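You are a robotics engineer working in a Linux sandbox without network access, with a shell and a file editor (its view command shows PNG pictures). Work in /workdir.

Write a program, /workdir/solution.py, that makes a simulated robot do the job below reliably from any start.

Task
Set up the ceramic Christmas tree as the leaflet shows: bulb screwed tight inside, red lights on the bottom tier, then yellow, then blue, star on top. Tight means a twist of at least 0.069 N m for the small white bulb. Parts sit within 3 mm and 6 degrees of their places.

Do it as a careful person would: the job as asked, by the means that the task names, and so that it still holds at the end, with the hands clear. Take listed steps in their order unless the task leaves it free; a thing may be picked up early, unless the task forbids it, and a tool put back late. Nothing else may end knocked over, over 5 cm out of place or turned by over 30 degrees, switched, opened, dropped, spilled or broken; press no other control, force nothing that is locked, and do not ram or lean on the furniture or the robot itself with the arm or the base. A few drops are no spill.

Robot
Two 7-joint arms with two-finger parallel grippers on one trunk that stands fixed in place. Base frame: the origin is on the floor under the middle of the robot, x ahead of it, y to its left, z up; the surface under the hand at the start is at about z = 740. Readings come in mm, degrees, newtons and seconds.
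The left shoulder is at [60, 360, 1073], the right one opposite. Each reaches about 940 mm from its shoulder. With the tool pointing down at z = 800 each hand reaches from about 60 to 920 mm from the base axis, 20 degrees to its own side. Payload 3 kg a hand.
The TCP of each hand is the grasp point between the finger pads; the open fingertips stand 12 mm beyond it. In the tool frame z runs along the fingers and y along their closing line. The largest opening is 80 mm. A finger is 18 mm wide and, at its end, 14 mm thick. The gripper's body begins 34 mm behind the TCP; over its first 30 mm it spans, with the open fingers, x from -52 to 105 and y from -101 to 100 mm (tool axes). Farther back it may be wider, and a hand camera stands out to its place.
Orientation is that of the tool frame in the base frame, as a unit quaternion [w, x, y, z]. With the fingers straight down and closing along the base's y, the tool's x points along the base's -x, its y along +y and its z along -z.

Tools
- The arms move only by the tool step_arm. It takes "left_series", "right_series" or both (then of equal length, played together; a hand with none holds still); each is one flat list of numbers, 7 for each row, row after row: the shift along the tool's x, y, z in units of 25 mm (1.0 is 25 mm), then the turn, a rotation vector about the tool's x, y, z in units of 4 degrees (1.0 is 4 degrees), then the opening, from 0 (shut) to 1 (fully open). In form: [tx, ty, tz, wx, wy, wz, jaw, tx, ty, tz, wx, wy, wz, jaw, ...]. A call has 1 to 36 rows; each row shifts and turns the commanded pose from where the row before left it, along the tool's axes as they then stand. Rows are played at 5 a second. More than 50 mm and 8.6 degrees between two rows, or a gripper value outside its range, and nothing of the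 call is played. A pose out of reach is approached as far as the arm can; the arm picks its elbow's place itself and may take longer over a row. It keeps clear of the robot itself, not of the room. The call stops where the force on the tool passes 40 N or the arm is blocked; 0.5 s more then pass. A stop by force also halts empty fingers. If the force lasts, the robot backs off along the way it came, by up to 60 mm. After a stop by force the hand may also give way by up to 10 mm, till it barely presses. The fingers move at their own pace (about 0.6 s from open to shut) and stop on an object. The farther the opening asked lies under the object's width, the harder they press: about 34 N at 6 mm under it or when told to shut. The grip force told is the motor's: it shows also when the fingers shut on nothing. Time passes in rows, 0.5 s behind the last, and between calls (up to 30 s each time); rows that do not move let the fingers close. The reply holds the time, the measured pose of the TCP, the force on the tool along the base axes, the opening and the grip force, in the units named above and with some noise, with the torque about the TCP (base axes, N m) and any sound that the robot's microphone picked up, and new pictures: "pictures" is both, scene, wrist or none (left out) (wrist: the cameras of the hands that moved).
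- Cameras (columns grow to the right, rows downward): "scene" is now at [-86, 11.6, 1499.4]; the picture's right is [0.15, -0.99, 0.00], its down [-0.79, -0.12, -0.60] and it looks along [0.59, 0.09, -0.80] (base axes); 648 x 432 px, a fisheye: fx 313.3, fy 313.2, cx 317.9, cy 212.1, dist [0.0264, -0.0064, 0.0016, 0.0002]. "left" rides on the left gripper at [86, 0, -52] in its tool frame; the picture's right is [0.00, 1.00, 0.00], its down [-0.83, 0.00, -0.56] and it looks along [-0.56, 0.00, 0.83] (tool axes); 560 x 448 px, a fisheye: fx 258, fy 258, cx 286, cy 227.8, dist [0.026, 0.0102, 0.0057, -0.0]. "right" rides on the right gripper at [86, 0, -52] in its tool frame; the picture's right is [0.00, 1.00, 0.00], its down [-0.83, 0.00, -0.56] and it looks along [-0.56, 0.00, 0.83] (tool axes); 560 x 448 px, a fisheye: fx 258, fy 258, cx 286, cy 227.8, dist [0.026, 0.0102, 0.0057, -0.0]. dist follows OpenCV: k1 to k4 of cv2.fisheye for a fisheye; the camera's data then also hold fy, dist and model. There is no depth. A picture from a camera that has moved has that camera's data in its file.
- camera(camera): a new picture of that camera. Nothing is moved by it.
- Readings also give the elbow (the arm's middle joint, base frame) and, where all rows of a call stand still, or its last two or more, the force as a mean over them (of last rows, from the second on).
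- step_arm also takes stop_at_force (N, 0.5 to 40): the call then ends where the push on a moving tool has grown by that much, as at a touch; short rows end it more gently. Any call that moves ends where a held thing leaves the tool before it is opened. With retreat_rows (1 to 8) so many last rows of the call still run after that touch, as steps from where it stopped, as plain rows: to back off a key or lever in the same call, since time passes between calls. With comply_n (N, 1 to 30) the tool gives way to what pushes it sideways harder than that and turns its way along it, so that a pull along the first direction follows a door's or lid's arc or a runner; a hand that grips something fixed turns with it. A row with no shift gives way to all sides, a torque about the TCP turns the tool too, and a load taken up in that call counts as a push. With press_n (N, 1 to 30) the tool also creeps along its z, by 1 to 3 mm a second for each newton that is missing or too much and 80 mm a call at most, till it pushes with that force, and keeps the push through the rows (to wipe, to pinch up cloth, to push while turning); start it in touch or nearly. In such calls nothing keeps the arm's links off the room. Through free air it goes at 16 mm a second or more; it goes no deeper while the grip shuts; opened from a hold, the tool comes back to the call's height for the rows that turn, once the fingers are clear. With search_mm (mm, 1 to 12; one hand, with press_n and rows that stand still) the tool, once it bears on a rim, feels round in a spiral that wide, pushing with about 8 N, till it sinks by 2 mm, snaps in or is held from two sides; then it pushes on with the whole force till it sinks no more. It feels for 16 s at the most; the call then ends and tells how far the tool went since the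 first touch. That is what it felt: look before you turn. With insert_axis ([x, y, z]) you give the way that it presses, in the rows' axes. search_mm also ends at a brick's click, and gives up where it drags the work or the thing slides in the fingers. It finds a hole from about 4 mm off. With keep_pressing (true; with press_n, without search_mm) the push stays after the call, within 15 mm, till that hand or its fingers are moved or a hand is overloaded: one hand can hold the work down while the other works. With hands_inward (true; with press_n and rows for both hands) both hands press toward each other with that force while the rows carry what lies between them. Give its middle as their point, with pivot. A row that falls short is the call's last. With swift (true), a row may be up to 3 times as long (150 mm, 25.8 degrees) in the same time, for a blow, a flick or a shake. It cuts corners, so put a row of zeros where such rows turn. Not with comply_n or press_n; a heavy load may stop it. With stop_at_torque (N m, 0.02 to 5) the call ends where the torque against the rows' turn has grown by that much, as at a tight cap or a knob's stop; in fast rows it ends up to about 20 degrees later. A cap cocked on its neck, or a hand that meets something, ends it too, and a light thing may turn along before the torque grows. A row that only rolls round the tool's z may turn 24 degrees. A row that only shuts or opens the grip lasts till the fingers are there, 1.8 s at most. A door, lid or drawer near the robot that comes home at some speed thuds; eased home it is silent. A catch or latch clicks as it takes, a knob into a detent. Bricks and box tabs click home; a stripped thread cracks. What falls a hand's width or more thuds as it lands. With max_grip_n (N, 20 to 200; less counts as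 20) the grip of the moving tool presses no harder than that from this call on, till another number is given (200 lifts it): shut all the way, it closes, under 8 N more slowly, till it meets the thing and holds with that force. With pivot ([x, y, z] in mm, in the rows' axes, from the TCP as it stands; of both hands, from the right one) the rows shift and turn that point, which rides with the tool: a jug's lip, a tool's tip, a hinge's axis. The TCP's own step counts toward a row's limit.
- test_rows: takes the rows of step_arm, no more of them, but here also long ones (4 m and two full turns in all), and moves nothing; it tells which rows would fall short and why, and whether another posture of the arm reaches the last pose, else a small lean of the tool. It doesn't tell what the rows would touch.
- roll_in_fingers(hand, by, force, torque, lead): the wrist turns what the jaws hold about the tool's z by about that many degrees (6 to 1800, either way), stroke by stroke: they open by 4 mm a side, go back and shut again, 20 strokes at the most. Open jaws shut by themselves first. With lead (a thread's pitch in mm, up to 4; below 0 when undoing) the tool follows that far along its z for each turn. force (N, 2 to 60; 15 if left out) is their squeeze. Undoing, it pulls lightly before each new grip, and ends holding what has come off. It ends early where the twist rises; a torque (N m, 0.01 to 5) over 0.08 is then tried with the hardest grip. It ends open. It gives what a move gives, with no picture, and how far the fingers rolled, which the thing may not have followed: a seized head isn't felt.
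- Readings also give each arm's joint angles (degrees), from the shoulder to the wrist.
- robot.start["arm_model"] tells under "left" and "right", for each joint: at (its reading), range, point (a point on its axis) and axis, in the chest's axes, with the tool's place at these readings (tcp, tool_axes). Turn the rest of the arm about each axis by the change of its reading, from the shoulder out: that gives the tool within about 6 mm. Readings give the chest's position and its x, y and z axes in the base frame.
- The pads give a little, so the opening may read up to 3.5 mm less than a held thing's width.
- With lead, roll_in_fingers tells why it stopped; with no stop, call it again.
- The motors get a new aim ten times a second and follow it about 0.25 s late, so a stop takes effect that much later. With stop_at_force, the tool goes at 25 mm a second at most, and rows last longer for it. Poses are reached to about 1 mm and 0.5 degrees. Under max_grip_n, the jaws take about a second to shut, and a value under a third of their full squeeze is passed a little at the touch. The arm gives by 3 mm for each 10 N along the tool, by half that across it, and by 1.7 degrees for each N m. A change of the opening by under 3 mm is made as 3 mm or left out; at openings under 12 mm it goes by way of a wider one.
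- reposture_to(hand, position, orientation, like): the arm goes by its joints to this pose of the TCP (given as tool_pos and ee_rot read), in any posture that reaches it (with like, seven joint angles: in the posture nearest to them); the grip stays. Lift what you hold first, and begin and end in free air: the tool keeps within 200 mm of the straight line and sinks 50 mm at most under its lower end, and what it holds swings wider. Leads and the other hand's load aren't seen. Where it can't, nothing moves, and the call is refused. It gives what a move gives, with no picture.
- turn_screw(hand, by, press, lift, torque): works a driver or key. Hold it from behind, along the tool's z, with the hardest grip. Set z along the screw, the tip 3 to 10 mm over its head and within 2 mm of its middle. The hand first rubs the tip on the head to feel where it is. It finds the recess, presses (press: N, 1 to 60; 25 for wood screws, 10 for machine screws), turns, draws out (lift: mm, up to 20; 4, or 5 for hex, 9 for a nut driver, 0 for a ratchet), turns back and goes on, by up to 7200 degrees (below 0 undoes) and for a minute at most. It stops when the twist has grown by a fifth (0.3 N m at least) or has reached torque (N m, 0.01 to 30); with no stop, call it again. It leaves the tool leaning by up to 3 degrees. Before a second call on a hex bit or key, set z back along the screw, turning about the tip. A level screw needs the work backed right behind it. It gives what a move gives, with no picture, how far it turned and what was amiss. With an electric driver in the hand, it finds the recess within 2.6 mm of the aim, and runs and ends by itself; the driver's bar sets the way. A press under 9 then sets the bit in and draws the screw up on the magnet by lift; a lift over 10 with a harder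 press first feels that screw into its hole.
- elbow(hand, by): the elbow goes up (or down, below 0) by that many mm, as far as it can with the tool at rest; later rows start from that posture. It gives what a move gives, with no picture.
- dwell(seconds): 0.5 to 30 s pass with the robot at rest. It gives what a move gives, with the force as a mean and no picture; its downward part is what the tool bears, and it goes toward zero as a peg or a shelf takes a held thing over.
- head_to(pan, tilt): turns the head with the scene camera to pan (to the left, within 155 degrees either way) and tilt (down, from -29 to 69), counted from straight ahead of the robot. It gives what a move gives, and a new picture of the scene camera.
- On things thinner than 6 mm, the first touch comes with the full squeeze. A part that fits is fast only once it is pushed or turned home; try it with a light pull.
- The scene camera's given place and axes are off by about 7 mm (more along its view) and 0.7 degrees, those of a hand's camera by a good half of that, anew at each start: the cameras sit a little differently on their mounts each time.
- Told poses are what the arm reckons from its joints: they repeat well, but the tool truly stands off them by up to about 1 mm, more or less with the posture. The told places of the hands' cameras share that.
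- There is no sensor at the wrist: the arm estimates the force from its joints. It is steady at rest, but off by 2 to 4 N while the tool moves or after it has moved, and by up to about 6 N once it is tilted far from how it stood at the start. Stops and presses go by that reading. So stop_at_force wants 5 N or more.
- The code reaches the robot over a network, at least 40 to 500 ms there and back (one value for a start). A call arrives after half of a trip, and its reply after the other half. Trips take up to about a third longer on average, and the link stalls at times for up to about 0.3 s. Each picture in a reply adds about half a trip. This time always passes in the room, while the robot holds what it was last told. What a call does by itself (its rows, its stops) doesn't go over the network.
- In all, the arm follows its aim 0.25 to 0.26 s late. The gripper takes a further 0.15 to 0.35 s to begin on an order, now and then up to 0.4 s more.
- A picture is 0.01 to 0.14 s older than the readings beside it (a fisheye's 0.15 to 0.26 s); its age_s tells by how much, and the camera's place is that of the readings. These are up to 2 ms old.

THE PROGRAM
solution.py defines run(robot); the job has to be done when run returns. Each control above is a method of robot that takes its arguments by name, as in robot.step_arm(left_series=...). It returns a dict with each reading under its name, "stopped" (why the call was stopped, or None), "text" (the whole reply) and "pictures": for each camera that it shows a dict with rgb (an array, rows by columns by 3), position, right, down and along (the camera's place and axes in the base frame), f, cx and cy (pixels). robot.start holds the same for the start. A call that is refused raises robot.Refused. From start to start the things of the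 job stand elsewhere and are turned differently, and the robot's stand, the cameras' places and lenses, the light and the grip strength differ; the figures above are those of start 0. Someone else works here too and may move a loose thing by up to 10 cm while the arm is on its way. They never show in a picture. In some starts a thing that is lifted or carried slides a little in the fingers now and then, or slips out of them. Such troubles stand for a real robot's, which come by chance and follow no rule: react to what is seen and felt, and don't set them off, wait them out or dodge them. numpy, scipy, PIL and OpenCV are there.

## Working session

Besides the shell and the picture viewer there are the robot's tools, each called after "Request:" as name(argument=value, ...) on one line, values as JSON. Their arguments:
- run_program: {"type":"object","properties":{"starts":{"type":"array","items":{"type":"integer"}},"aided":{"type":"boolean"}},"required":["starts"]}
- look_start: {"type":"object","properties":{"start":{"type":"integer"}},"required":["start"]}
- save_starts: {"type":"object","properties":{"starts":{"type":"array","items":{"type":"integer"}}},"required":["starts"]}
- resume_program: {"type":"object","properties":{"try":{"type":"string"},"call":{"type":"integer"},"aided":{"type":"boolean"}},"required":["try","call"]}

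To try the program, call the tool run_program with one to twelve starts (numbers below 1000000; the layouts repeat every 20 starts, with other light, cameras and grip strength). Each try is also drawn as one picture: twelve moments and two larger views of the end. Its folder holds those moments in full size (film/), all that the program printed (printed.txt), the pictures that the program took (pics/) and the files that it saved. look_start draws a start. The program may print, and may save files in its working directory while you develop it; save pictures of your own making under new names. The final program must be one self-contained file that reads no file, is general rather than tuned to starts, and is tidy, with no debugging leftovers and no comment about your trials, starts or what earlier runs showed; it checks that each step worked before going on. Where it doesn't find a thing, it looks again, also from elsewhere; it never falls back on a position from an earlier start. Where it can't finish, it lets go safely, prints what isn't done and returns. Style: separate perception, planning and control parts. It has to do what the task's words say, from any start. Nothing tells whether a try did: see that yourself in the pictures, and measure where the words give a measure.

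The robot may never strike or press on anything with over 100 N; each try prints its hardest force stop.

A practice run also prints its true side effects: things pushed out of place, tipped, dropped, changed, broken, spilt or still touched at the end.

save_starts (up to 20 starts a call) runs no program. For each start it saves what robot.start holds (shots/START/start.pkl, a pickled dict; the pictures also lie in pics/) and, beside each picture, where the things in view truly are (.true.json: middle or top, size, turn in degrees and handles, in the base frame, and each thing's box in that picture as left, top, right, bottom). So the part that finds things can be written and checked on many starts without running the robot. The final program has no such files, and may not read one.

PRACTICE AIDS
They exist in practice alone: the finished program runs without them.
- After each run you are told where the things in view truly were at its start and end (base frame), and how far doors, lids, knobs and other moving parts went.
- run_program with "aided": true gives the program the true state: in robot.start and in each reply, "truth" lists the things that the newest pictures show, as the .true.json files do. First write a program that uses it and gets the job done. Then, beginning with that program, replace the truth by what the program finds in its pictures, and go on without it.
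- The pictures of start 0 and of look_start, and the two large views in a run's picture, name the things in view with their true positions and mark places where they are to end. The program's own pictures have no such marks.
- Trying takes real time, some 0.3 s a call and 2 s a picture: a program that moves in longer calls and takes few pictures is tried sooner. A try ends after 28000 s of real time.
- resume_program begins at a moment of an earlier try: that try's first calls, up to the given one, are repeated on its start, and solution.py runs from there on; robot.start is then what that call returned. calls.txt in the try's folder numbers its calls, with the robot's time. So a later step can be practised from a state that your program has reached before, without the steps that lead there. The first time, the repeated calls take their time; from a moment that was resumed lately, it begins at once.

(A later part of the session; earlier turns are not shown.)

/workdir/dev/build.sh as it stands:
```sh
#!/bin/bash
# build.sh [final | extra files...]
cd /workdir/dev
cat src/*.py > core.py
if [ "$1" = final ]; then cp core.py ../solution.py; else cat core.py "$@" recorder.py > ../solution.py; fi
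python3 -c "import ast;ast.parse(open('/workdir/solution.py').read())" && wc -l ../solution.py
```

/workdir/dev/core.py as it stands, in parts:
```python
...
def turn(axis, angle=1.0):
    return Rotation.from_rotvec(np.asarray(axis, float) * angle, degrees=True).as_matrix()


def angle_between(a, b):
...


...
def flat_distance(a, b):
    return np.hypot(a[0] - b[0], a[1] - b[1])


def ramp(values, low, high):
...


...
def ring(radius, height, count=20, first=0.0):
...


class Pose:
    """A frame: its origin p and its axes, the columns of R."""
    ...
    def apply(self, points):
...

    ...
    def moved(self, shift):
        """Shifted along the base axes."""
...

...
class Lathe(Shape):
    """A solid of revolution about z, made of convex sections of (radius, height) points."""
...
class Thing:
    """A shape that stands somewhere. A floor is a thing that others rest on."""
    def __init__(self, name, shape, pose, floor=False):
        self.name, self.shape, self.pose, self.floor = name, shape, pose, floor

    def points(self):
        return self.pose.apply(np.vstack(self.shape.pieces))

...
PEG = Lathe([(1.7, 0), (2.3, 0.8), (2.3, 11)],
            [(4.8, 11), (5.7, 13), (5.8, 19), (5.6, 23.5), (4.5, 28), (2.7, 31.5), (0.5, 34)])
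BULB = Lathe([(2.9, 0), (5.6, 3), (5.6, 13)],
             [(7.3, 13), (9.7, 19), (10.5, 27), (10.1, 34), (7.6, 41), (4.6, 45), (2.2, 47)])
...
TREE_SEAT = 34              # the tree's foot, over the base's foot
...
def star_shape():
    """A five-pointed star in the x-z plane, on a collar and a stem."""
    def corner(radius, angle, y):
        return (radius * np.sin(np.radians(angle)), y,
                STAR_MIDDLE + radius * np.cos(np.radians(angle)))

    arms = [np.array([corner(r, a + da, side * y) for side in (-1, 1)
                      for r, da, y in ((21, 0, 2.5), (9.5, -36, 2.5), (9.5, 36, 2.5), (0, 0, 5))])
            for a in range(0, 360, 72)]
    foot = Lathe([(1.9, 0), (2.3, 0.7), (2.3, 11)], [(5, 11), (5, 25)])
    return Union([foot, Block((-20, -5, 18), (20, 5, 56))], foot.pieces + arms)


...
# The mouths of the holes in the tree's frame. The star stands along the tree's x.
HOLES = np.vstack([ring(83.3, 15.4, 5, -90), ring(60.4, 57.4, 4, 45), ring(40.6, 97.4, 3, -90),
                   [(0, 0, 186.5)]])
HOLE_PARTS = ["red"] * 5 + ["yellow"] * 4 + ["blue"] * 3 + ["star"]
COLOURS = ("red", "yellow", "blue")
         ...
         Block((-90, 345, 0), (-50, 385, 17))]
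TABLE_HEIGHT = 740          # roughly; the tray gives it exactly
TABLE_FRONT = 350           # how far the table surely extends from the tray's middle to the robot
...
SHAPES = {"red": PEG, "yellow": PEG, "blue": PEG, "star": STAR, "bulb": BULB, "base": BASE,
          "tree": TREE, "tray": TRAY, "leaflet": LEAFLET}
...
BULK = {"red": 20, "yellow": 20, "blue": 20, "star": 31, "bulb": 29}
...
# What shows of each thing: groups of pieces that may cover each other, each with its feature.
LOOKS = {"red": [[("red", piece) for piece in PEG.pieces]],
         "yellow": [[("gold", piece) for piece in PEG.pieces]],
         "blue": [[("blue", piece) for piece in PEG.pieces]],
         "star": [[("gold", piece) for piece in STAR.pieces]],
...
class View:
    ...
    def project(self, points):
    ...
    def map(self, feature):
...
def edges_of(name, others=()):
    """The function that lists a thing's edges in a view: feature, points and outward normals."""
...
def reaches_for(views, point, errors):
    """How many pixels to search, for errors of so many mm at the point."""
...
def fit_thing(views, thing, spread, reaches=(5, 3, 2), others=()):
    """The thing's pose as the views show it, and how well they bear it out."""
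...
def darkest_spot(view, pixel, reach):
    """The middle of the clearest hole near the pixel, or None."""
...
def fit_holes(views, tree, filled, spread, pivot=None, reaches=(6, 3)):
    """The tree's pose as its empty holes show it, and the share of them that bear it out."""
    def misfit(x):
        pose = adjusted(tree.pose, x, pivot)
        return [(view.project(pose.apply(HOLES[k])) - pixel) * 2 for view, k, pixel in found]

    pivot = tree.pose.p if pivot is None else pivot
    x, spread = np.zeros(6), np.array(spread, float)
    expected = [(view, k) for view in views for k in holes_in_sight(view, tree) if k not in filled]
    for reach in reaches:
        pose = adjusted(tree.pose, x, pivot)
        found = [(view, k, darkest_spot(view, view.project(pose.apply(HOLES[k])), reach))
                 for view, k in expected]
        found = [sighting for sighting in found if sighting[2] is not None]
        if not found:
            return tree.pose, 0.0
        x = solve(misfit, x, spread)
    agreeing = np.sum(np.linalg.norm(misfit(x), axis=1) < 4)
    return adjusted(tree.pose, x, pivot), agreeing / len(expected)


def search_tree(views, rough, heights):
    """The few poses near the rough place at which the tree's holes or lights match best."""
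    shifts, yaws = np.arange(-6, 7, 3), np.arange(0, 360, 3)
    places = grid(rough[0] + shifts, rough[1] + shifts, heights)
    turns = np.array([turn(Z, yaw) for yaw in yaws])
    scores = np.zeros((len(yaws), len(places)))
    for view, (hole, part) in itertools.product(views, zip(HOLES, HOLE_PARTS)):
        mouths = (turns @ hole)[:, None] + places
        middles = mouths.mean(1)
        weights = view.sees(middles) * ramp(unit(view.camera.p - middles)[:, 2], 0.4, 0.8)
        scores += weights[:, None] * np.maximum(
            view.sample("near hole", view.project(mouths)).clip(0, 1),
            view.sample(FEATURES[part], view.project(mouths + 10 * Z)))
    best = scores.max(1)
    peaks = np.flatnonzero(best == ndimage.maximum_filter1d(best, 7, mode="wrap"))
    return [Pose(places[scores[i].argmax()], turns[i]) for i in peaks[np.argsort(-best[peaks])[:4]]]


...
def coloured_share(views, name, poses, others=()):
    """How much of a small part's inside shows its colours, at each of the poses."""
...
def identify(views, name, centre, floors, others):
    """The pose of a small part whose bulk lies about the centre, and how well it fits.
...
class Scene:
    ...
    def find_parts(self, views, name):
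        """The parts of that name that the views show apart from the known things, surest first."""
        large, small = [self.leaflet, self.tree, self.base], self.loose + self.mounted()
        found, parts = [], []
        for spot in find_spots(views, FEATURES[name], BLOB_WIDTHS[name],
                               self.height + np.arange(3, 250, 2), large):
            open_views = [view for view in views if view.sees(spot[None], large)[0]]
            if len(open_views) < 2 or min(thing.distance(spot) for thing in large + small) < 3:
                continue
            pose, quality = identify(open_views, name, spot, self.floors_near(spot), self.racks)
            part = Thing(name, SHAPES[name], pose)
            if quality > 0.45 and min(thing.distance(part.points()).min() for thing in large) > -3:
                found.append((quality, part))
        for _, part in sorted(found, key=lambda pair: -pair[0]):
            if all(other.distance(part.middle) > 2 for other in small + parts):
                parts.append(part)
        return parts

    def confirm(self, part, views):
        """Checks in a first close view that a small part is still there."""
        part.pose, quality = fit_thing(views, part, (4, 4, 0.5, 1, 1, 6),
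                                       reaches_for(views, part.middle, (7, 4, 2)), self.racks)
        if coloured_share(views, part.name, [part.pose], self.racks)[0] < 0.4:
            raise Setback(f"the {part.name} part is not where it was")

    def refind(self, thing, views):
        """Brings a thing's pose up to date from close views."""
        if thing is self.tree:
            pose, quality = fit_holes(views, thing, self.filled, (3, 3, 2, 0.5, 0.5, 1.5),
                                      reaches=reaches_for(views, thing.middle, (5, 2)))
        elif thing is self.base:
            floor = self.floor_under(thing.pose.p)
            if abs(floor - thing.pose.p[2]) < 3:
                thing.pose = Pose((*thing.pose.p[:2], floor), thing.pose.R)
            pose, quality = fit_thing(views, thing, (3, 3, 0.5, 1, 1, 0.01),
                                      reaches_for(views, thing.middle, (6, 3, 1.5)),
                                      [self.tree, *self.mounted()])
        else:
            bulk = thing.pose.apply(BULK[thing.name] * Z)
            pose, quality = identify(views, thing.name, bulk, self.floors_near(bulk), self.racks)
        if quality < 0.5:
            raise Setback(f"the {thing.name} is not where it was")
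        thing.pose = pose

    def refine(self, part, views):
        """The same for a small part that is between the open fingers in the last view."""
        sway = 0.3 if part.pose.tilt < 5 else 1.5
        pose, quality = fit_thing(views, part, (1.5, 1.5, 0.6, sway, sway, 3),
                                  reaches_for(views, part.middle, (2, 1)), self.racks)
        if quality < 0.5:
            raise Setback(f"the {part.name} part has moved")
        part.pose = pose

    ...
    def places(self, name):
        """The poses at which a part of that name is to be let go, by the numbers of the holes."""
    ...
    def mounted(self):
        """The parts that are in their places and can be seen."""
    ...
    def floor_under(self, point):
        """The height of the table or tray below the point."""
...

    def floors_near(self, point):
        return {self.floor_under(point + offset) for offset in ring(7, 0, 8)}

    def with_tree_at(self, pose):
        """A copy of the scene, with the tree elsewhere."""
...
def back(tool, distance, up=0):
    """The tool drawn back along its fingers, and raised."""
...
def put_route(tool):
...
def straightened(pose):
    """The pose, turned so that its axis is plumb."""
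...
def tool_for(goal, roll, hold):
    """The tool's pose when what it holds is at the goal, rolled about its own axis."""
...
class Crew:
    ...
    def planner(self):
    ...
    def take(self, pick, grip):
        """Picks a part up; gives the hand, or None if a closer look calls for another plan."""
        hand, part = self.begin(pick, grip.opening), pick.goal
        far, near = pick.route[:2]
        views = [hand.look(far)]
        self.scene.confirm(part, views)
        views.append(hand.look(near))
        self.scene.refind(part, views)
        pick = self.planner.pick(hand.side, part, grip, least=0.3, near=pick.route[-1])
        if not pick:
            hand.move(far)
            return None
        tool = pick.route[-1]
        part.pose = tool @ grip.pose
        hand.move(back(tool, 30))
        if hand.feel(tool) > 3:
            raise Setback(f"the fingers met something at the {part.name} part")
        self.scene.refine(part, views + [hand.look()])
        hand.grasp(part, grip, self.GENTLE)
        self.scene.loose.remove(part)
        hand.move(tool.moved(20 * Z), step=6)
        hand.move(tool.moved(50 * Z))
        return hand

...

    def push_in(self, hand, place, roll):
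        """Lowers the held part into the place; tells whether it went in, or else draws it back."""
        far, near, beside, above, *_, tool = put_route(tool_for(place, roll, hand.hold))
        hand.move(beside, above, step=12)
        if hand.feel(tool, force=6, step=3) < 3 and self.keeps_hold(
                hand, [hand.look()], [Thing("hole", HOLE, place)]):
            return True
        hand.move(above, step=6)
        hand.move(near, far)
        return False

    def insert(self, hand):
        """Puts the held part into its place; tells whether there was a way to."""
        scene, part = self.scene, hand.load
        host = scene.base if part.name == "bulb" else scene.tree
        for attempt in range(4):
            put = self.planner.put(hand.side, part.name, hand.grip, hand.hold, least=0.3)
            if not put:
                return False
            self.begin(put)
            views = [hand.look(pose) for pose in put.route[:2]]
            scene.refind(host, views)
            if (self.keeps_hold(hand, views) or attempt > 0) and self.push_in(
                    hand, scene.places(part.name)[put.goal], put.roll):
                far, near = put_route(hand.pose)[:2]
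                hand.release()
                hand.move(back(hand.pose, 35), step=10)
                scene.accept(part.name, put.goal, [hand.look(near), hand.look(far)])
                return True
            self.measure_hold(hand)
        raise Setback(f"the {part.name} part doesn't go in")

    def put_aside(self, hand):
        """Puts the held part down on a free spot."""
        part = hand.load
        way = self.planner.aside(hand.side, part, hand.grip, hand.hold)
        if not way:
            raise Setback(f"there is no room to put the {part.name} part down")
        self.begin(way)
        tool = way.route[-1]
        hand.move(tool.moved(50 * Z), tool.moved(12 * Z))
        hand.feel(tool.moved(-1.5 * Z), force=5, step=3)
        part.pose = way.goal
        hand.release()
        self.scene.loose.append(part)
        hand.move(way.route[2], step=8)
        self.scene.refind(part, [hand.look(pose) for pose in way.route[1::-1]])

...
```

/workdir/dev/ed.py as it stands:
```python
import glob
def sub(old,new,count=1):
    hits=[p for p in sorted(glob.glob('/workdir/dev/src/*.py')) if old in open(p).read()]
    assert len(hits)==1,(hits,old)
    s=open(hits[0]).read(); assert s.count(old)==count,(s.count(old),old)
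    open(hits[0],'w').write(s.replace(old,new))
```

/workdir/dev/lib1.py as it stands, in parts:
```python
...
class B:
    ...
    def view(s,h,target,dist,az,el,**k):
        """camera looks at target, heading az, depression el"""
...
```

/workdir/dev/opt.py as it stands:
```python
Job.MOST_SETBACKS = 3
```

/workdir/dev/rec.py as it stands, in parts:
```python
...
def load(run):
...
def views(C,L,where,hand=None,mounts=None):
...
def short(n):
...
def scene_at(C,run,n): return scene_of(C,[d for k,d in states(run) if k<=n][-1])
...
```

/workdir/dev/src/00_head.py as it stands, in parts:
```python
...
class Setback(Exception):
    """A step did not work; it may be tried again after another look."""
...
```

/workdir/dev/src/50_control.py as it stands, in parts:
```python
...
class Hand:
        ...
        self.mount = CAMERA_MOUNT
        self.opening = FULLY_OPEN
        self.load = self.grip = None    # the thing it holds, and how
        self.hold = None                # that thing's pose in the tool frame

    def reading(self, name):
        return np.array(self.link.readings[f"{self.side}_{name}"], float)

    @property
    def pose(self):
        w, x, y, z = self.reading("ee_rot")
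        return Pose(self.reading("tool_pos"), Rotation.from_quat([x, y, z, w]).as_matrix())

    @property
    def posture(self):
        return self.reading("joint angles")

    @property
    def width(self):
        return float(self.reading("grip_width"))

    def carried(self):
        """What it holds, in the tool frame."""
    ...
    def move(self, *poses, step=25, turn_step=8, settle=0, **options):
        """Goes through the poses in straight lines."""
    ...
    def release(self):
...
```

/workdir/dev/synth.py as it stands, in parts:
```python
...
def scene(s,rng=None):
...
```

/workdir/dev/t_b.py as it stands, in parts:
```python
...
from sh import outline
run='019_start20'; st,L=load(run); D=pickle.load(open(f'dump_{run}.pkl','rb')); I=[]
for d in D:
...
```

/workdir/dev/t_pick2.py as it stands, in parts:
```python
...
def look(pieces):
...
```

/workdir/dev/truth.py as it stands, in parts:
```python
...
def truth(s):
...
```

```bash
cd /workdir/dev; cat shp0.py truth.py t_surv.py; python3 -c "
from truth import truth
from rec import short
for n in range(20):
    print(n,' '.join('%s%.0f%s'%(short(t['name'])[0:2],t['centre'][2],'L' if t['tilt']>20 else '') for t in truth(n) if short(t['name']) in('red','yellow','blue','star','bulb','base','tree')))
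"; grep -n "star" ../runs/019_start20/log.txt
```

```text
from t_surv import *
BA=pickle.load(open('ba2.pkl','rb'))
def old(run,st,tag=None):
    out=[]
    for p in pickle.load(open(f'/workdir/runs/{run}/shots.pkl','rb')):
        if p['cam']=='scene' or (tag is not None and p['tag']!=tag): continue
        h=p['cam']; d=BA[st,h][0]; v=View(p,toolpose(C,p['state'],h),CAMERA_MOUNT.stepped(d[:3],d[3:]),p['state'][h+'_grip_width']); v.tag=p['tag']; v.side=h; out.append(v)
    return out
def crops(V,things,size=60,out=420,n=4,f='a.png'):
    I=[]
    for v,t in zip(V,things if isinstance(things,list) else [things]*len(V)):
        c=v.project(t.middle); half=size*258/np.linalg.norm(v.camera.p-t.middle); k=out/2/half
        A=np.array([[k,0,out/2-k*c[0]],[0,k,out/2-k*c[1]]]); im=cv2.warpAffine(v.rgb,A,(out,out),flags=cv2.INTER_CUBIC)
        P=v.project(t.pose.apply(HOLES)) if t.name=='holes' else np.vstack([v.project(p) for _,p,_ in edges_of(t.name)(v,t.pose)])
        for u in P@A[:,:2].T+A[:,2]: cv2.circle(im,tuple(np.int32(np.round(u))),1,(255,0,255) if t.name!='red' else (0,255,255),-1)
        I.append(im[::-1,::-1])
    while len(I)%n: I.append(I[0]*0)
    cv2.imwrite(f,np.vstack([np.hstack(I[k:k+n]) for k in range(0,len(I),n)])[...,::-1])
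if __name__=='__main__':
    V=old('013_start0',0); print([(v.tag,v.side[0]) for v in V])
    V=[v for v in V if v.tag=='base']+old('006_start0',0)[5:6]
    t=Thing('base',BASE,Pose((552,-7,749))); t.pose,q=fit_thing(V[:-1],t,(2,2,.01,.01,.01,.01)); print(t.pose.p,q)
    crops(V,t,75,540,3)
import json
def truth(s):
    th={}
    for c in ['scene','left','right']:
        for t in json.load(open(f'/workdir/shots/{s}/pics/000_{c}.true.json'))['things']:
            th[(t['name'],tuple(t['centre']))]=t
    return list(th.values())
from rec import *; import core as C,time
from core import *
def draw(V,things,f='a.png',sel=None,scale=1):
    I=[]
    for v in V if sel is None else [V[k] for k in sel]:
        im=cv2.resize(v.rgb,None,fx=scale,fy=scale,interpolation=cv2.INTER_CUBIC).copy()
        for t in things:
            if t.name=='tree': P=v.project(t.pose.apply(HOLES))
            else: P=np.vstack([v.project(p) for _,p,_ in edges_of(t.name)(v,t.pose)])
            for u in (P+.5)*scale-.5: cv2.circle(im,tuple(np.int32(np.round(u))),1,(255,0,255),-1)
        I.append(im[::-1,::-1])
    n=3 if len(I)>4 else 2
    while len(I)%n: I.append(I[0]*0)
    cv2.imwrite(f,np.vstack([np.hstack(I[k:k+n]) for k in range(0,len(I),n)])[...,::-1])
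if __name__=='__main__':
  for run in sys.argv[1:] or RUNS:
    st,L=load(run); T=truth(stnum(run)%20); V=views(C,L,'survey',None,mounts_of(C,run)); t0=time.time()
    g=lambda n:[t for t in T if short(t['name'])==n][0]
    star=g('star'); tt=Pose((*star['centre'][:2],752),turn(Z,star['yaw']+90))@Pose((-50,360,-3))
    tray=find_tray(V); table=tray.pose.p[2]-9; out=[tray]
    s='%s tray %s %.1f'%(run[-2:],(tray.pose.p-tt.p).round(1),heading_of(tray.pose.R[:,0])-star['yaw']-90)
    try:
        leaf=find_leaflet(V,table); out+=[leaf]; s+=' leaf %s %.0f'%(leaf.pose.p.round(),heading_of(leaf.pose.R[:,0]))
        tree=find_tree(V,table,[leaf])[0]; out+=[tree]; s+=' tree %s %.1f t%.1f'%((tree.pose.p-[*g('tree')['centre'][:2],749]).round(1),heading_of(tree.pose.R[:,0])-g('tree')['yaw'],tree.pose.tilt)
        base=find_base(V,table,[leaf,tree]); out+=[base]; s+=' base %s t%.1f'%((base.middle-g('base')['centre']).round(1),base.pose.tilt)
    except Setback as e: s+=' !! '+str(e)
    print(s,'%.0fs'%(time.time()-t0),flush=True)
    if len(sys.argv)>1: draw(V,out,sel=[1,2,3,6],scale=1.5)
0 ba770 tr842 re766 re766 re757 re766 re757 ye766 ye757 ye766 ye766 bl757 bl766 bl766 st780 bu759L
1 ba770 tr842 re757 re766 re766 re755L re757 ye766 ye766 ye766 ye757 bl766 bl766 bl757 st780 bu759L
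2 ba770 tr842 re766 re766 re766 re755L re766 ye766 ye766 ye766 ye766 bl766 bl757 bl766 st780 bu759L
3 ba770 tr842 re746L re766 re766 re766 re766 ye766 ye766 ye766 ye766 bl766 bl766 bl766 st780 bu759L
4 ba770 tr842 re766 re766 re766 re766 re757 ye766 ye766 ye766 ye766 bl757 bl766 bl766 st780 bu759L
5 ba770 tr842 re766 re766 re766 re766 re757 ye766 ye766 ye746L ye766 bl766 bl757 bl766 st780 bu759L
6 ba770 tr842 re766 re766 re766 re766 re766 ye766 ye766 ye766 ye766 bl766 bl766 bl766 st780 bu759L
7 ba770 tr842 re766 re757 re766 re766 re757 ye766 ye766 ye766 ye766 bl766 bl766 bl766 st780 bu759L
8 ba770 tr842 re766 re766 re766 re766 re766 ye746L ye766 ye766 ye766 bl766 bl766 bl766 st780 bu759L
9 ba770 tr842 re766 re766 re746L re766 re757 ye766 ye766 ye766 ye766 bl766 bl766 bl766 st780 bu750L
10 ba770 tr842 re766 re766 re766 re766 re757 ye766 ye755L ye757 ye766 bl757 bl766 bl766 st780 bu750L
11 ba770 tr842 re766 re766 re757 re766 re757 ye766 ye766 ye766 ye766 bl766 bl746L bl766 st780 bu759L
12 ba770 tr842 re766 re766 re766 re766 re757 ye755L ye766 ye766 ye766 bl766 bl766 bl766 st780 bu759L
13 ba770 tr842 re766 re766 re766 re755L re757 ye766 ye766 ye766 ye757 bl766 bl766 bl766 st780 bu750L
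14 ba770 tr842 re766 re766 re766 re766 re757 ye766 ye757 ye766 ye766 bl755L bl766 bl766 st780 bu759L
15 ba770 tr842 re766 re766 re766 re766 re757 ye766 ye766 ye766 ye746L bl766 bl757 bl766 st780 bu750L
16 ba770 tr842 re766 re766 re768 re757 re757 ye766 ye766 ye766 ye766 bl766 bl766 bl757 st780 bu759L
17 ba770 tr842 re766 re766 re766 re766 re746L ye766 ye766 ye766 ye766 bl766 bl766 bl747L st780 bu759L
18 ba770 tr842 re766 re766 re766 re746L re766 ye766 ye766 ye766 ye757 bl766 bl766 bl766 st780 bu759L
19 ba770 tr842 re766 re766 re766 re766 re757 ye766 ye766 ye766 ye766 bl766 bl766 bl766 st780 bu759L
296: 821  1619 TAKE star right g2 (641,-332,773) t1 s-1.1
297: 828  1632    confirm star d(-1.9,5.2,0.0) t0.2 q0.95 err(-1.2,2.8,-7.4) tt0
298: 829  1634    refind star d(0.2,-3.5,4.9) t0.2 q0.78 err(-0.8,-0.7,-2.6) tt0
300: 832  1638    refine star d(0.1,-1.3,1.8) t0.3 q0.65 err(-0.8,-1.8,-0.8) tt0
```

```bash
cd /workdir/dev; cat > t_c.py <<'E'
from shp0 import *
from sh import outline
run='019_start20'; st,L=load(run); D=pickle.load(open(f'dump_{run}.pkl','rb')); I=[]
for d in D:
    if d['kind']=='refine' and d['name']=='star':
        S=scene_at(C,run,d['calls'][0])
        for v in at(C,run,d['calls'],L):
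            t=tr(v,'star')[0]; print(t)
            P=Pose((*t['centre'][:2],752),turn(Z,t['yaw']))
            c=v.project(P.p+28*P.axis); half=45*258/np.linalg.norm(v.camera.p-P.p); out=500; k=out/2/half
            A=np.array([[k,0,out/2-k*c[0]],[0,k,out/2-k*c[1]]]); im=cv2.warpAffine(v.rgb,A,(out,out),flags=cv2.INTER_CUBIC)
            g=cv2.warpAffine(np.uint8(255*v.map('gold')),A,(out,out))[...,None].repeat(3,2)
            for u in np.vstack([v.project(p) for _,p,_ in edges_of('star',S.racks)(v,P)])@A[:,:2].T+A[:,2]:
                cv2.circle(im,tuple(np.int32(np.round(u))),1,(0,255,255),-1);cv2.circle(g,tuple(np.int32(np.round(u))),1,(255,0,0),-1)
            I.append(np.vstack([im[::-1,::-1],g[::-1,::-1]]))
cv2.imwrite('a.png',np.hstack(I)[...,::-1])
E
python3 t_c.py
```

```text
{'name': 'orange star', 'centre': [640.0, -330.0, 780.0], 'size': [40.0, 10.0, 56.0], 'yaw': -90.0, 'tilt': 0, 'foot_top_z': [752.0, 808.0]}
{'name': 'orange star', 'centre': [640.0, -330.0, 780.0], 'size': [40.0, 10.0, 56.0], 'yaw': -90.0, 'tilt': 0, 'foot_top_z': [752.0, 808.0]}
{'name': 'orange star', 'centre': [640.0, -330.0, 780.0], 'size': [40.0, 10.0, 56.0], 'yaw': -90.0, 'tilt': 0, 'foot_top_z': [752.0, 808.0]}
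```

View /workdir/dev/a.png

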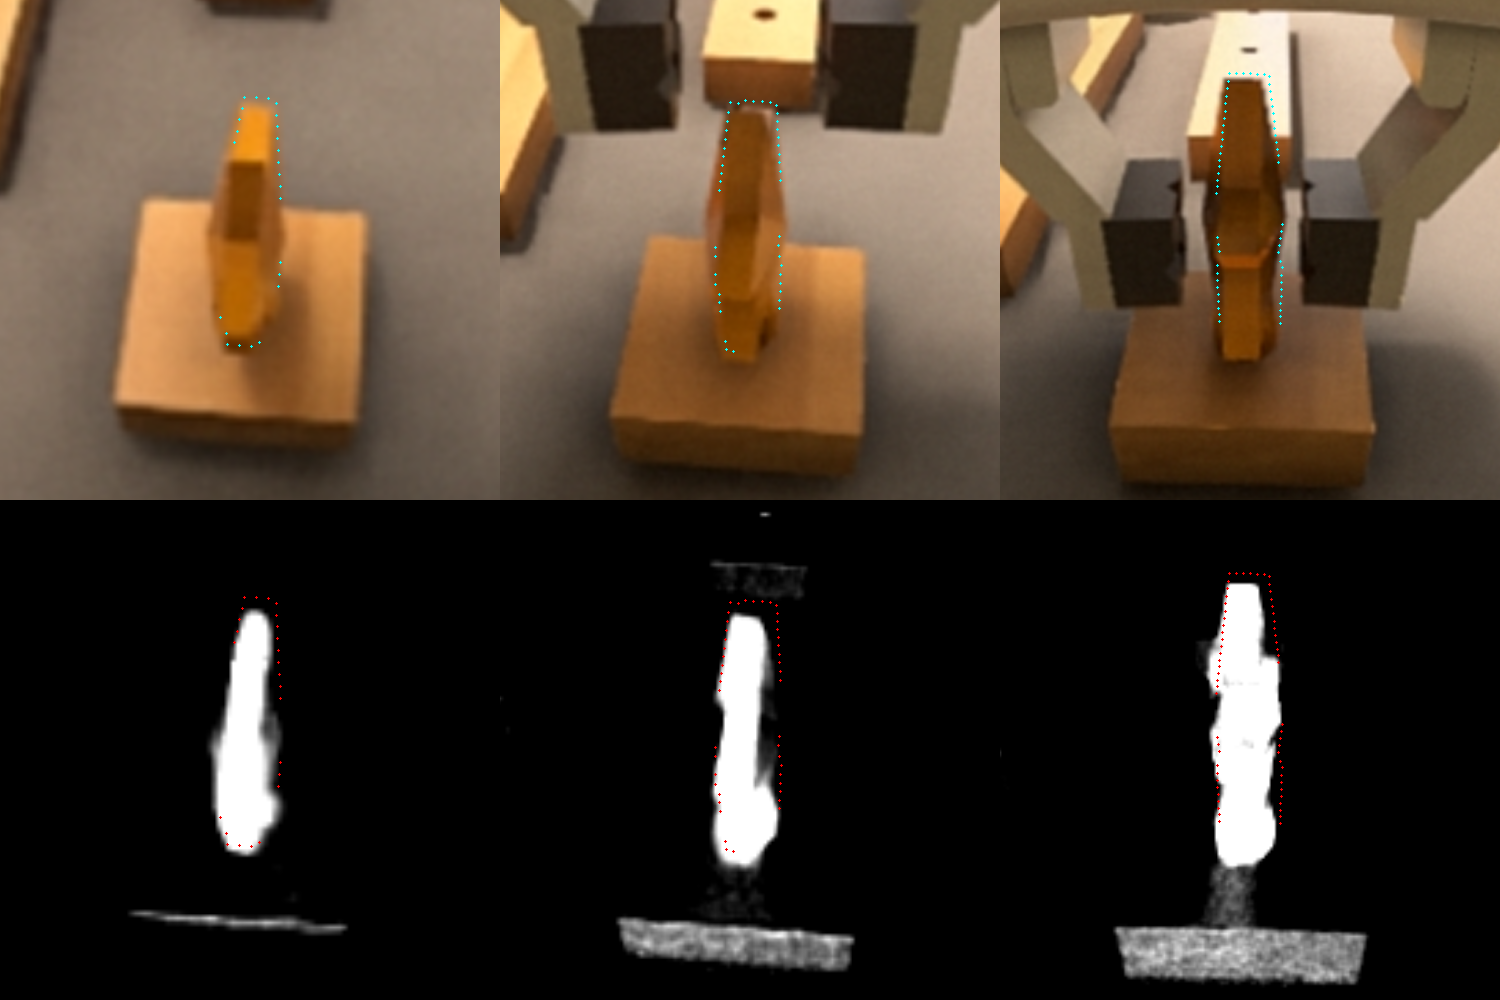

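```bash
cd /workdir/dev; cat > e5.py <<'E'
from ed import sub
# holes
sub('''HOLES = np.vstack([ring(83.3, 15.4, 5, -90), ring(60.4, 57.4, 4, 45), ring(40.6, 97.4, 3, -90),
                   [(0, 0, 186.5)]])
''','''HOLES = np.vstack([ring(83, 16, 5, -90), ring(60.1, 58, 4, 45), ring(39.7, 98, 3, -90), 187 * Z])
HOLE_SPOTS = HOLES - 1.5 * Z        # where they look darkest
''')
sub("return [(view.project(pose.apply(HOLES[k])) - pixel) * 2 for view, k, pixel in found]","return [(view.project(pose.apply(HOLE_SPOTS[k])) - pixel) * 2 for view, k, pixel in found]")
sub("darkest_spot(view, view.project(pose.apply(HOLES[k])), reach))","darkest_spot(view, view.project(pose.apply(HOLE_SPOTS[k])), reach))")
sub("itertools.product(views, zip(HOLES, HOLE_PARTS))","itertools.product(views, zip(HOLE_SPOTS, HOLE_PARTS))")
# peg look
sub('''BULB = Lathe([(2.9''','''PEG_COLOUR = Lathe([(1.4, 0.7), (2, 1.4), (2, 11.3)],       # what shows of it in full colour
                   [(4.4, 11.3), (5.2, 13), (5.45, 19), (5.4, 23.5), (4.25, 28), (2.5, 31.4),
                    (0.3, 33.8)])
BULB = Lathe([(2.9''')
sub('''LOOKS = {"red": [[("red", piece) for piece in PEG.pieces]],
         "yellow": [[("gold", piece) for piece in PEG.pieces]],
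         "blue": [[("blue", piece) for piece in PEG.pieces]],''','''LOOKS = {"red": [[("red", piece) for piece in PEG_COLOUR.pieces]],
         "yellow": [[("gold", piece) for piece in PEG_COLOUR.pieces]],
         "blue": [[("blue", piece) for piece in PEG_COLOUR.pieces]],''')
sub("((21, 0, 2.5), (9.5, -36, 2.5), (9.5, 36, 2.5), (0, 0, 5))","((20.5, 0, 2), (9.3, -36, 2), (9.3, 36, 2), (0, 0, 5))")
sub('''TABLE_HEIGHT = 740 ''','''STAR_RACK, STAR_PERCH = 3, 3        # which rack is the star's, and how far it keeps it off the felt
TABLE_HEIGHT = 740 ''')
# refind
sub('''        if thing is self.tree:
            pose, quality = fit_holes(views, thing, self.filled, (3, 3, 2, 0.5, 0.5, 1.5),
                                      reaches=reaches_for(views, thing.middle, (5, 2)))
        elif thing is self.base:
            floor = self.floor_under(thing.pose.p)
            if abs(floor - thing.pose.p[2]) < 3:
                thing.pose = Pose((*thing.pose.p[:2], floor), thing.pose.R)
            pose, quality = fit_thing(views, thing, (3, 3, 0.5, 1, 1, 0.01),
                                      reaches_for(views, thing.middle, (6, 3, 1.5)),
                                      [self.tree, *self.mounted()])
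        else:
            bulk = thing.pose.apply(BULK[thing.name] * Z)
            pose, quality = identify(views, thing.name, bulk, self.floors_near(bulk), self.racks)
''','''        if thing is self.tree:
            rise, sway = (0.5, 0.1) if self.level(thing, (0, TREE_SEAT)) else (2, 1)
            pose, quality = fit_holes(views, thing, self.filled, (3, 3, rise, sway, sway, 1.5),
                                      reaches=reaches_for(views, thing.middle, (5, 2)))
        elif thing is self.base:
            rise, sway = (0.5, 0.3) if self.level(thing, (0,)) else (2, 2)
            pose, quality = fit_thing(views, thing, (3, 3, rise, sway, sway, 0.01),
                                      reaches_for(views, thing.middle, (6, 3, 1.5)),
                                      [self.tree, *self.mounted()])
        else:
            pose, quality = self.identify(views, thing.name, thing.pose.apply(BULK[thing.name] * Z))
''')
sub('''    def refind(self, thing, views):''','''    def level(self, thing, rises):
        """Takes a thing to stand level, that high over the floor, if it nearly does; tells if so."""
        for height in self.floor_under(thing.pose.p) + np.array(rises):
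            if abs(height - thing.pose.p[2]) < 4 and thing.pose.tilt < 3:
                thing.pose = Pose((*thing.pose.p[:2], height), straightened(thing.pose).R)
                return True
        return False

    def refind(self, thing, views):''')
sub('''pose, quality = identify(open_views, name, spot, self.floors_near(spot), self.racks)''','''pose, quality = self.identify(open_views, name, spot)''')
sub('''    def confirm(self, part, views):''','''    def identify(self, views, name, point):
        floors = {self.floor_under(point + offset) for offset in ring(7, 0, 8)}
        if name == "star" and flat_distance(point, self.racks[STAR_RACK].middle) < 15:
            floors = {self.tray.pose.p[2] + STAR_PERCH}
        return identify(views, name, point, floors, self.screens)

    def confirm(self, part, views):''')
sub('''    def floors_near(self, point):
        return {self.floor_under(point + offset) for offset in ring(7, 0, 8)}

''','')
sub('''reaches_for(views, part.middle, (7, 4, 2)), self.racks)
        if coloured_share(views, part.name, [part.pose], self.racks)''','''reaches_for(views, part.middle, (7, 4, 2)), self.screens)
        if coloured_share(views, part.name, [part.pose], self.screens)''')
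sub("reaches_for(views, part.middle, (2, 1)), self.racks)","reaches_for(views, part.middle, (2, 1)), self.screens)")
sub('''    @property
    def tree_up(self):''','''    @property
    def screens(self):
        """The low things that may hide a bit of a small part."""
        return [self.tray, *self.racks]

    @property
    def tree_up(self):''')
# keep views
sub('''        self.name, self.shape, self.pose, self.floor = name, shape, pose, floor
''','''        self.name, self.shape, self.pose, self.floor = name, shape, pose, floor
        self.views = []     # close views of it, since it was last found or touched
''')
sub('''        views = [hand.look(far)]
        self.scene.confirm(part, views)
        views.append(hand.look(near))
        self.scene.refind(part, views)
        pick = self.planner.pick(hand.side, part, grip, least=0.3, near=pick.route[-1])
        if not pick:
            hand.move(far)
            return None
''','''        views = [hand.look(far)]
        self.scene.confirm(part, views)
        views.append(hand.look(near))
        part.views += views
        self.scene.refind(part, part.views)
        pick = self.planner.pick(hand.side, part, grip, least=0.3, near=pick.route[-1])
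        if not pick:
            hand.move(far)
            if len(part.views) > 6:
                raise Setback(f"the {part.name} part can't be got at")
            return None
''')
sub('''        part.pose = way.goal
        hand.release()
''','''        part.pose, part.views = way.goal, []
        hand.release()
''')
# nudges
sub('''    def push_in(self, hand, place, roll):
        """Lowers the held part into the place; tells whether it went in, or else draws it back."""
        far, near, beside, above, *_, tool = put_route(tool_for(place, roll, hand.hold))
''','''    def push_in(self, hand, place, roll, nudge):
        """Lowers the held part into the place; tells whether it went in, or else draws it back.

        The nudge shifts the aim in the direction that the hand's camera judges worst.
        """
        tool = tool_for(place, roll, hand.hold)
        far, near, beside, above, *_, tool = put_route(tool.moved(nudge * np.cross(tool.R[:, 1], Z)))
''')
sub('''        for attempt in range(4):
            put = self''','''        for attempt, nudge in enumerate((0, 0, 0, 1.8, -1.8)):
            put = self''')
sub("hand, scene.places(part.name)[put.goal], put.roll):","hand, scene.places(part.name)[put.goal], put.roll, nudge):")
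E
python3 e5.py; ./build.sh devlog.py opt.py
cat > t_d.py <<'E'
from shp0 import *
for run in ('019_start20','019_start22'):
  st,L=load(run); D=pickle.load(open(f'dump_{run}.pkl','rb')); acc=[]; last=None
  for d in D:
    if d['kind']=='refind' and d['name'] in BULK:
        V=at(C,run,d['calls'],L); S=scene_at(C,run,d['calls'][0]); P=Pose(*d['prior']); c=P.apply(BULK[d['name']]*Z)
        T=[t for t in V[-1].reply['truth'] if d['name'] in t['name']]
        if not T: continue
        t=min(T,key=lambda t:np.linalg.norm(c-t['centre']))
        acc=acc+V if last==t['centre'] else V; last=t['centre']
        s='%d %s tt%d'%(d['calls'][0],d['name'],t['tilt'])
        for W in ([V] if len(acc)==2 else [V,acc]):
            pose,q=S.identify(W,d['name'],c); s+=' | n%d e%s t%.0f q%.2f'%(len(W),(Thing(0,SHAPES[d['name']],pose).middle-t['centre']).round(1),pose.tilt,q)
        print(s,'was t%.0f'%Pose(*d['post']).tilt,flush=True)
E
python3 t_d.py
```

```text
2218 ../solution.py
48 bulb tt90 | n2 e[  1.9  -0.8 -11.5] t0 q0.74 was t90
87 yellow tt0 | n2 e[-0.3  0.5  0.2] t0 q0.98 was t0
100 yellow tt0 | n2 e[0.5 0.8 0.3] t0 q0.94 was t0
124 red tt0 | n2 e[ 0.8 -1.   0.6] t0 q0.93 was t0
144 red tt0 | n2 e[-0.2 -1.4 -0.1] t0 q0.92 was t0
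166 red tt0 | n2 e[-0.6 -1.6  0.2] t0 q1.03 was t0
193 red tt0 | n2 e[-0.9 -0.3  0.5] t0 q0.87 was t0
219 red tt0 | n2 e[-0.5 -0.2  0.6] t0 q0.96 was t0
239 yellow tt0 | n2 e[-0.  -0.2  0.5] t0 q0.96 was t0
264 yellow tt0 | n2 e[-1.7 -1.3 -0.2] t0 q0.83 was t0
310 yellow tt0 | n2 e[-0.7  1.2 -0.2] t0 q0.99 was t90
318 yellow tt0 | n2 e[-0.3 -1.3  0.2] t0 q0.94 | n4 e[-0.4 -0.3 -0.5] t0 q0.84 was t0
326 yellow tt0 | n2 e[-0.9  1.4  0.2] t0 q0.99 | n6 e[-0.3  0.  -0.4] t0 q0.85 was t89
334 yellow tt0 | n2 e[-0.  -1.4 -0. ] t0 q0.94 | n8 e[-0.2 -0.5 -0.5] t0 q0.87 was t0
342 yellow tt0 | n2 e[-0.8  0.6 -0.1] t0 q0.97 | n10 e[-0.2 -0.4 -0.5] t0 q0.88 was t89
350 yellow tt0 | n2 e[-0.1 -1.6  0.2] t0 q0.95 | n12 e[-0.3 -0.6 -0.5] t0 q0.88 was t0
358 yellow tt0 | n2 e[-0.8  1.2  0.3] t0 q0.99 | n14 e[-0.2 -0.5 -0.5] t0 q0.88 was t90
366 yellow tt0 | n2 e[-0.2 -1.7  0. ] t0 q0.92 | n16 e[-0.2 -0.6 -0.5] t0 q0.86 was t0
374 yellow tt0 | n2 e[-0.9  1.   0.3] t0 q0.99 | n18 e[-0.2 -0.6 -0.5] t0 q0.87 was t89
382 yellow tt0 | n2 e[-0.1 -1.4  0.1] t0 q0.95 | n20 e[-0.2 -0.6 -0.5] t0 q0.88 was t0
390 yellow tt0 | n2 e[-0.8  0.9  0.4] t0 q0.99 | n22 e[-0.2 -0.6 -0.4] t0 q0.87 was t89
398 yellow tt0 | n2 e[-0.3 -1.3  0. ] t0 q0.94 | n24 e[-0.2 -0.7 -0.4] t1 q0.88 was t0
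406 yellow tt0 | n2 e[-0.6  1.2  0.2] t0 q0.96 | n26 e[-0.2 -0.6 -0.5] t1 q0.87 was t90
414 yellow tt0 | n2 e[-0.1 -1.8  0.1] t0 q0.94 | n28 e[-0.2 -0.7 -0.4] t1 q0.85 was t0
422 yellow tt0 | n2 e[-0.7  1.4  0.3] t0 q0.98 | n30 e[-0.1 -0.6 -0.4] t1 q0.85 was t91
431 yellow tt0 | n2 e[-1.5 -0.2  0.1] t0 q0.98 | n32 e[-0.2 -0.6 -0.4] t1 q0.84 was t0
442 yellow tt0 | n2 e[-0.   0.9  0. ] t0 q0.99 was t0
468 yellow tt0 | n2 e[-0.1 -0.9 -0. ] t0 q0.87 was t0
499 blue tt0 | n2 e[0.9 0.4 0.3] t0 q0.93 was t0
642 blue tt0 | n2 e[ 0.1 -0.4  0.2] t0 q0.93 was t0
667 blue tt0 | n2 e[ 0.3 -1.2 -0.2] t0 q0.90 was t0
681 blue tt0 | n2 e[ 0.3 -1.8 -0.1] t0 q0.91 was t0
685 blue tt0 | n2 e[-0.1 -1.4 -0.4] t0 q0.93 | n4 e[ 0.7 -1.3 -0.8] t0 q0.93 was t0
828 star tt0 | n2 e[-0.7 -2.3 -0.5] t0 q0.78 was t0
48 bulb tt90 | n2 e[-0.  -0.5  1.1] t91 q0.94 was t91
63 bulb tt90 | n2 e[0.2 0.3 1.1] t91 q0.96 was t91
68 bulb tt90 | n2 e[0.8 0.6 1.3] t90 q0.86 | n4 e[0.3 0.4 1. ] t91 q0.91 was t90
103 red tt0 | n2 e[-0.4  0.8  0.6] t0 q0.96 was t0
117 red tt0 | n2 e[0.5 0.4 0.6] t0 q0.97 was t0
122 blue tt0 | n2 e[-0.2  0.4  0.6] t0 q1.02 was t0
135 blue tt0 | n2 e[0.7 0.7 0.7] t0 q1.01 was t0
139 blue tt0 | n2 e[0.2 0.1 0.3] t0 q0.84 was t0
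153 blue tt0 | n2 e[-0.2  0.4  0.5] t0 q0.97 was t0
176 red tt0 | n2 e[1.1 1.1 0.9] t0 q0.96 was t0
201 red tt0 | n2 e[ 0.  -1.   0.4] t0 q0.99 was t0
221 red tt0 | n2 e[ 0.8 -0.3  0.5] t0 q0.98 was t0
263 red tt90 | n2 e[-0.6  0.2  0.5] t90 q0.89 was t89
292 red tt0 | n2 e[0.4 0.3 0.4] t0 q0.95 was t0
305 red tt0 | n2 e[0.5 0.5 0.6] t0 q0.98 was t0
309 red tt0 | n2 e[0.9 0.6 0.3] t0 q0.98 | n4 e[0.8 0.6 0.5] t0 q0.97 was t0
347 red tt0 | n2 e[0.  0.9 0.5] t0 q0.96 was t0
351 red tt0 | n2 e[0.5 1.6 0.6] t0 q1.01 | n4 e[0.1 0.9 0.3] t0 q0.99 was t0
398 yellow tt0 | n2 e[ 1.2 -0.1  0.6] t0 q0.92 was t0
436 yellow tt0 | n2 e[0.2 1.4 0.6] t0 q0.92 was t0
441 yellow tt0 | n2 e[-0.1  2.2  0.2] t0 q1.00 | n4 e[-0.3  1.2 -0. ] t0 q0.98 was t0
466 yellow tt0 | n2 e[-0.2  1.7  0.7] t0 q0.80 was t0
488 yellow tt0 | n2 e[-0.8  0.2  0.2] t0 q0.99 was t0
512 yellow tt0 | n2 e[0.  0.7 0.4] t0 q0.86 was t0
589 blue tt0 | n2 e[0.5 1.  0.5] t0 q1.01 was t0
644 blue tt0 | n2 e[0.5 0.9 0.6] t0 q0.87 was t0
```

```bash
cd /workdir/dev; cat > e6.py <<'E'
from ed import sub
sub('''            fits.append((pose, (2 * quality + share) / 3 + favour))
''','''            sunk = min(floors) - Thing(name, SHAPES[name], pose).points()[:, 2].min()
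            fits.append((pose, (2 * quality + share) / 3 + favour - 0.3 * ramp(sunk, 3, 8)))
''')
E
python3 e6.py; ./build.sh devlog.py opt.py
cat > t_c.py <<'E'
from shp0 import *
run='019_start20'; st,L=load(run); D=pickle.load(open(f'dump_{run}.pkl','rb')); I=[]
for d in D:
    if d['kind']=='refind' and d['name']=='bulb':
        S=scene_at(C,run,d['calls'][0]); V=at(C,run,d['calls'],L)
        P,q=S.identify(V,'bulb',Pose(*d['prior']).apply(29*Z)); print(P.p,P.tilt,q)
        for v in V:
            t=tr(v,'bulb')[0]; print(t)
            c=v.project(P.p+28*P.axis); half=45*258/np.linalg.norm(v.camera.p-P.p); out=500; k=out/2/half
            A=np.array([[k,0,out/2-k*c[0]],[0,k,out/2-k*c[1]]]); im=cv2.warpAffine(v.rgb,A,(out,out),flags=cv2.INTER_CUBIC)
            g=cv2.warpAffine(np.uint8(255*v.map('white')),A,(out,out))[...,None].repeat(3,2)
            for u in np.vstack([v.project(p) for _,p,_ in edges_of('bulb',S.screens)(v,P)])@A[:,:2].T+A[:,2]:
                cv2.circle(im,tuple(np.int32(np.round(u))),1,(0,255,255),-1);cv2.circle(g,tuple(np.int32(np.round(u))),1,(255,0,0),-1)
            I.append(np.vstack([im[::-1,::-1],g[::-1,::-1]]))
cv2.imwrite('a.png',np.hstack(I)[...,::-1])
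E
python3 t_c.py
```

```text
2219 ../solution.py
[690.64650033 211.05171387 759.63235558] 90.05664655029257 0.713449889348239
{'name': 'small white bulb', 'centre': [675.0, 197.0, 759.0], 'size': [21.0, 21.0, 47.0], 'yaw': 1.0, 'tilt': 90, 'foot_top_z': [749.0, 770.0]}
{'name': 'small white bulb', 'centre': [675.0, 197.0, 759.0], 'size': [21.0, 21.0, 47.0], 'yaw': 1.0, 'tilt': 90, 'foot_top_z': [749.0, 770.0]}
```

View /workdir/dev/a.png

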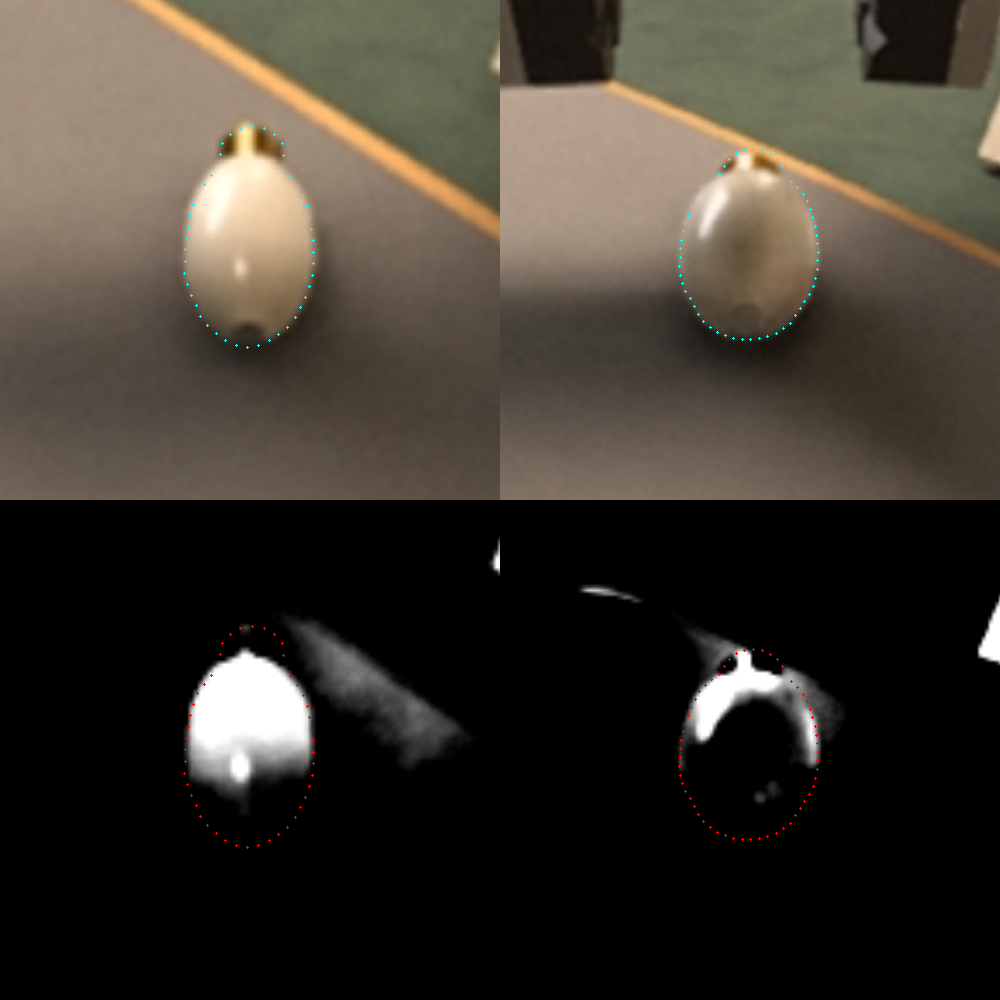

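```bash
cd /workdir/dev; cat > e6.py <<'E'
from ed import sub
sub('''def identify(views, name, centre, floors, others):''','''def identify(views, name, centre, floors, others, expected=None):''')
sub('''    Most likely it stands or lies on one of the floors; it may also be raised, or lean.
''','''    Most likely it stands or lies on one of the floors; it may also be raised, or lean. In doubt
    it is taken to point as in the expected pose.
''')
sub('''            fits.append((pose, (2 * quality + share) / 3 + favour - 0.3 * ramp(sunk, 3, 8)))
''','''            alike = expected is not None and angle_between(pose.axis, expected.axis) < 15
            fits.append((pose, (2 * quality + share) / 3 + favour + 0.04 * alike
                         - 0.3 * ramp(sunk, 3, 8)))
''')
sub('''    def identify(self, views, name, point):''','''    def identify(self, views, name, point, expected=None):''')
sub('''return identify(views, name, point, floors, self.screens)''','''return identify(views, name, point, floors, self.screens, expected)''')
sub('''            pose, quality = self.identify(views, thing.name, thing.pose.apply(BULK[thing.name] * Z))
''','''            bulk = thing.pose.apply(BULK[thing.name] * Z)
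            pose, quality = self.identify(views, thing.name, bulk, thing.pose)
''')
E
python3 e6.py; echo "Job.MOST_SETBACKS = 4" > opt.py; ./build.sh devlog.py opt.py; timeout 500 python3 t_scene.py 2>&1 | tail -14
```

```text
2223 ../solution.py
20 n=14 set() (bul e1 t89/90 h-132 y1) leaf [176. -29.  -9.] 2.0 17s
21 n=14 set() (bul e2 t90/90 h-3 y87) (red e1 t90/90 h-9 y-100) leaf [176.   9.  -9.] -2.0 17s
22 n=14 set() (bul e1 t90/90 h-41 y45) (red e2 t89/90 h179 y-90) leaf [177. -41.  -9.] -1.0 20s
23 n=14 set() (bul e1 t89/90 h-165 y-33) (red e2 t90/90 h-14 y-104) leaf [168. -36.  -9.] 4.0 23s
26 n=14 set() (bul e2 t89/90 h-33 y56) leaf [175.  20.  -9.] 1.0 21s
30 n=14 set() (bul e1 t90/88 h56 y-28) (yel e8 t91/90 h175 y79) leaf [175. -18.  -9.] 1.0 26s
31 n=14 set() (bul e1 t89/90 h-142 y-52) (blu e2 t90/90 h-12 y-102) leaf [192. 112.  -9.] 1.0 22s
32 n=14 set() (bul e2 t90/90 h100 y-170) (yel e2 t77/90 h-160 y124) leaf [182. -95.  -9.] 1.0 20s
33 n=14 set() (bul e2 t90/90 h135 y-134) (red e7 t90/90 h0 y-89) leaf [160. -88.  -9.] 2.0 25s
34 n=14 set() (bul e1 t90/90 h44 y132) (blu e5 t90/90 h179 y-90) leaf [172. -49. -10.] 4.0 24s
36 n=14 set() (bul e5 t89/90 h85 y175) leaf [192.  74.  -9.] -1.0 24s
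37 n=14 set() (bul e2 t89/90 h-98 y-8) (red e0 t90/90 h26 y-64) (blu e1 t91/102 h22 y105) leaf [167. -26.  -9.] -1.0 23s
```

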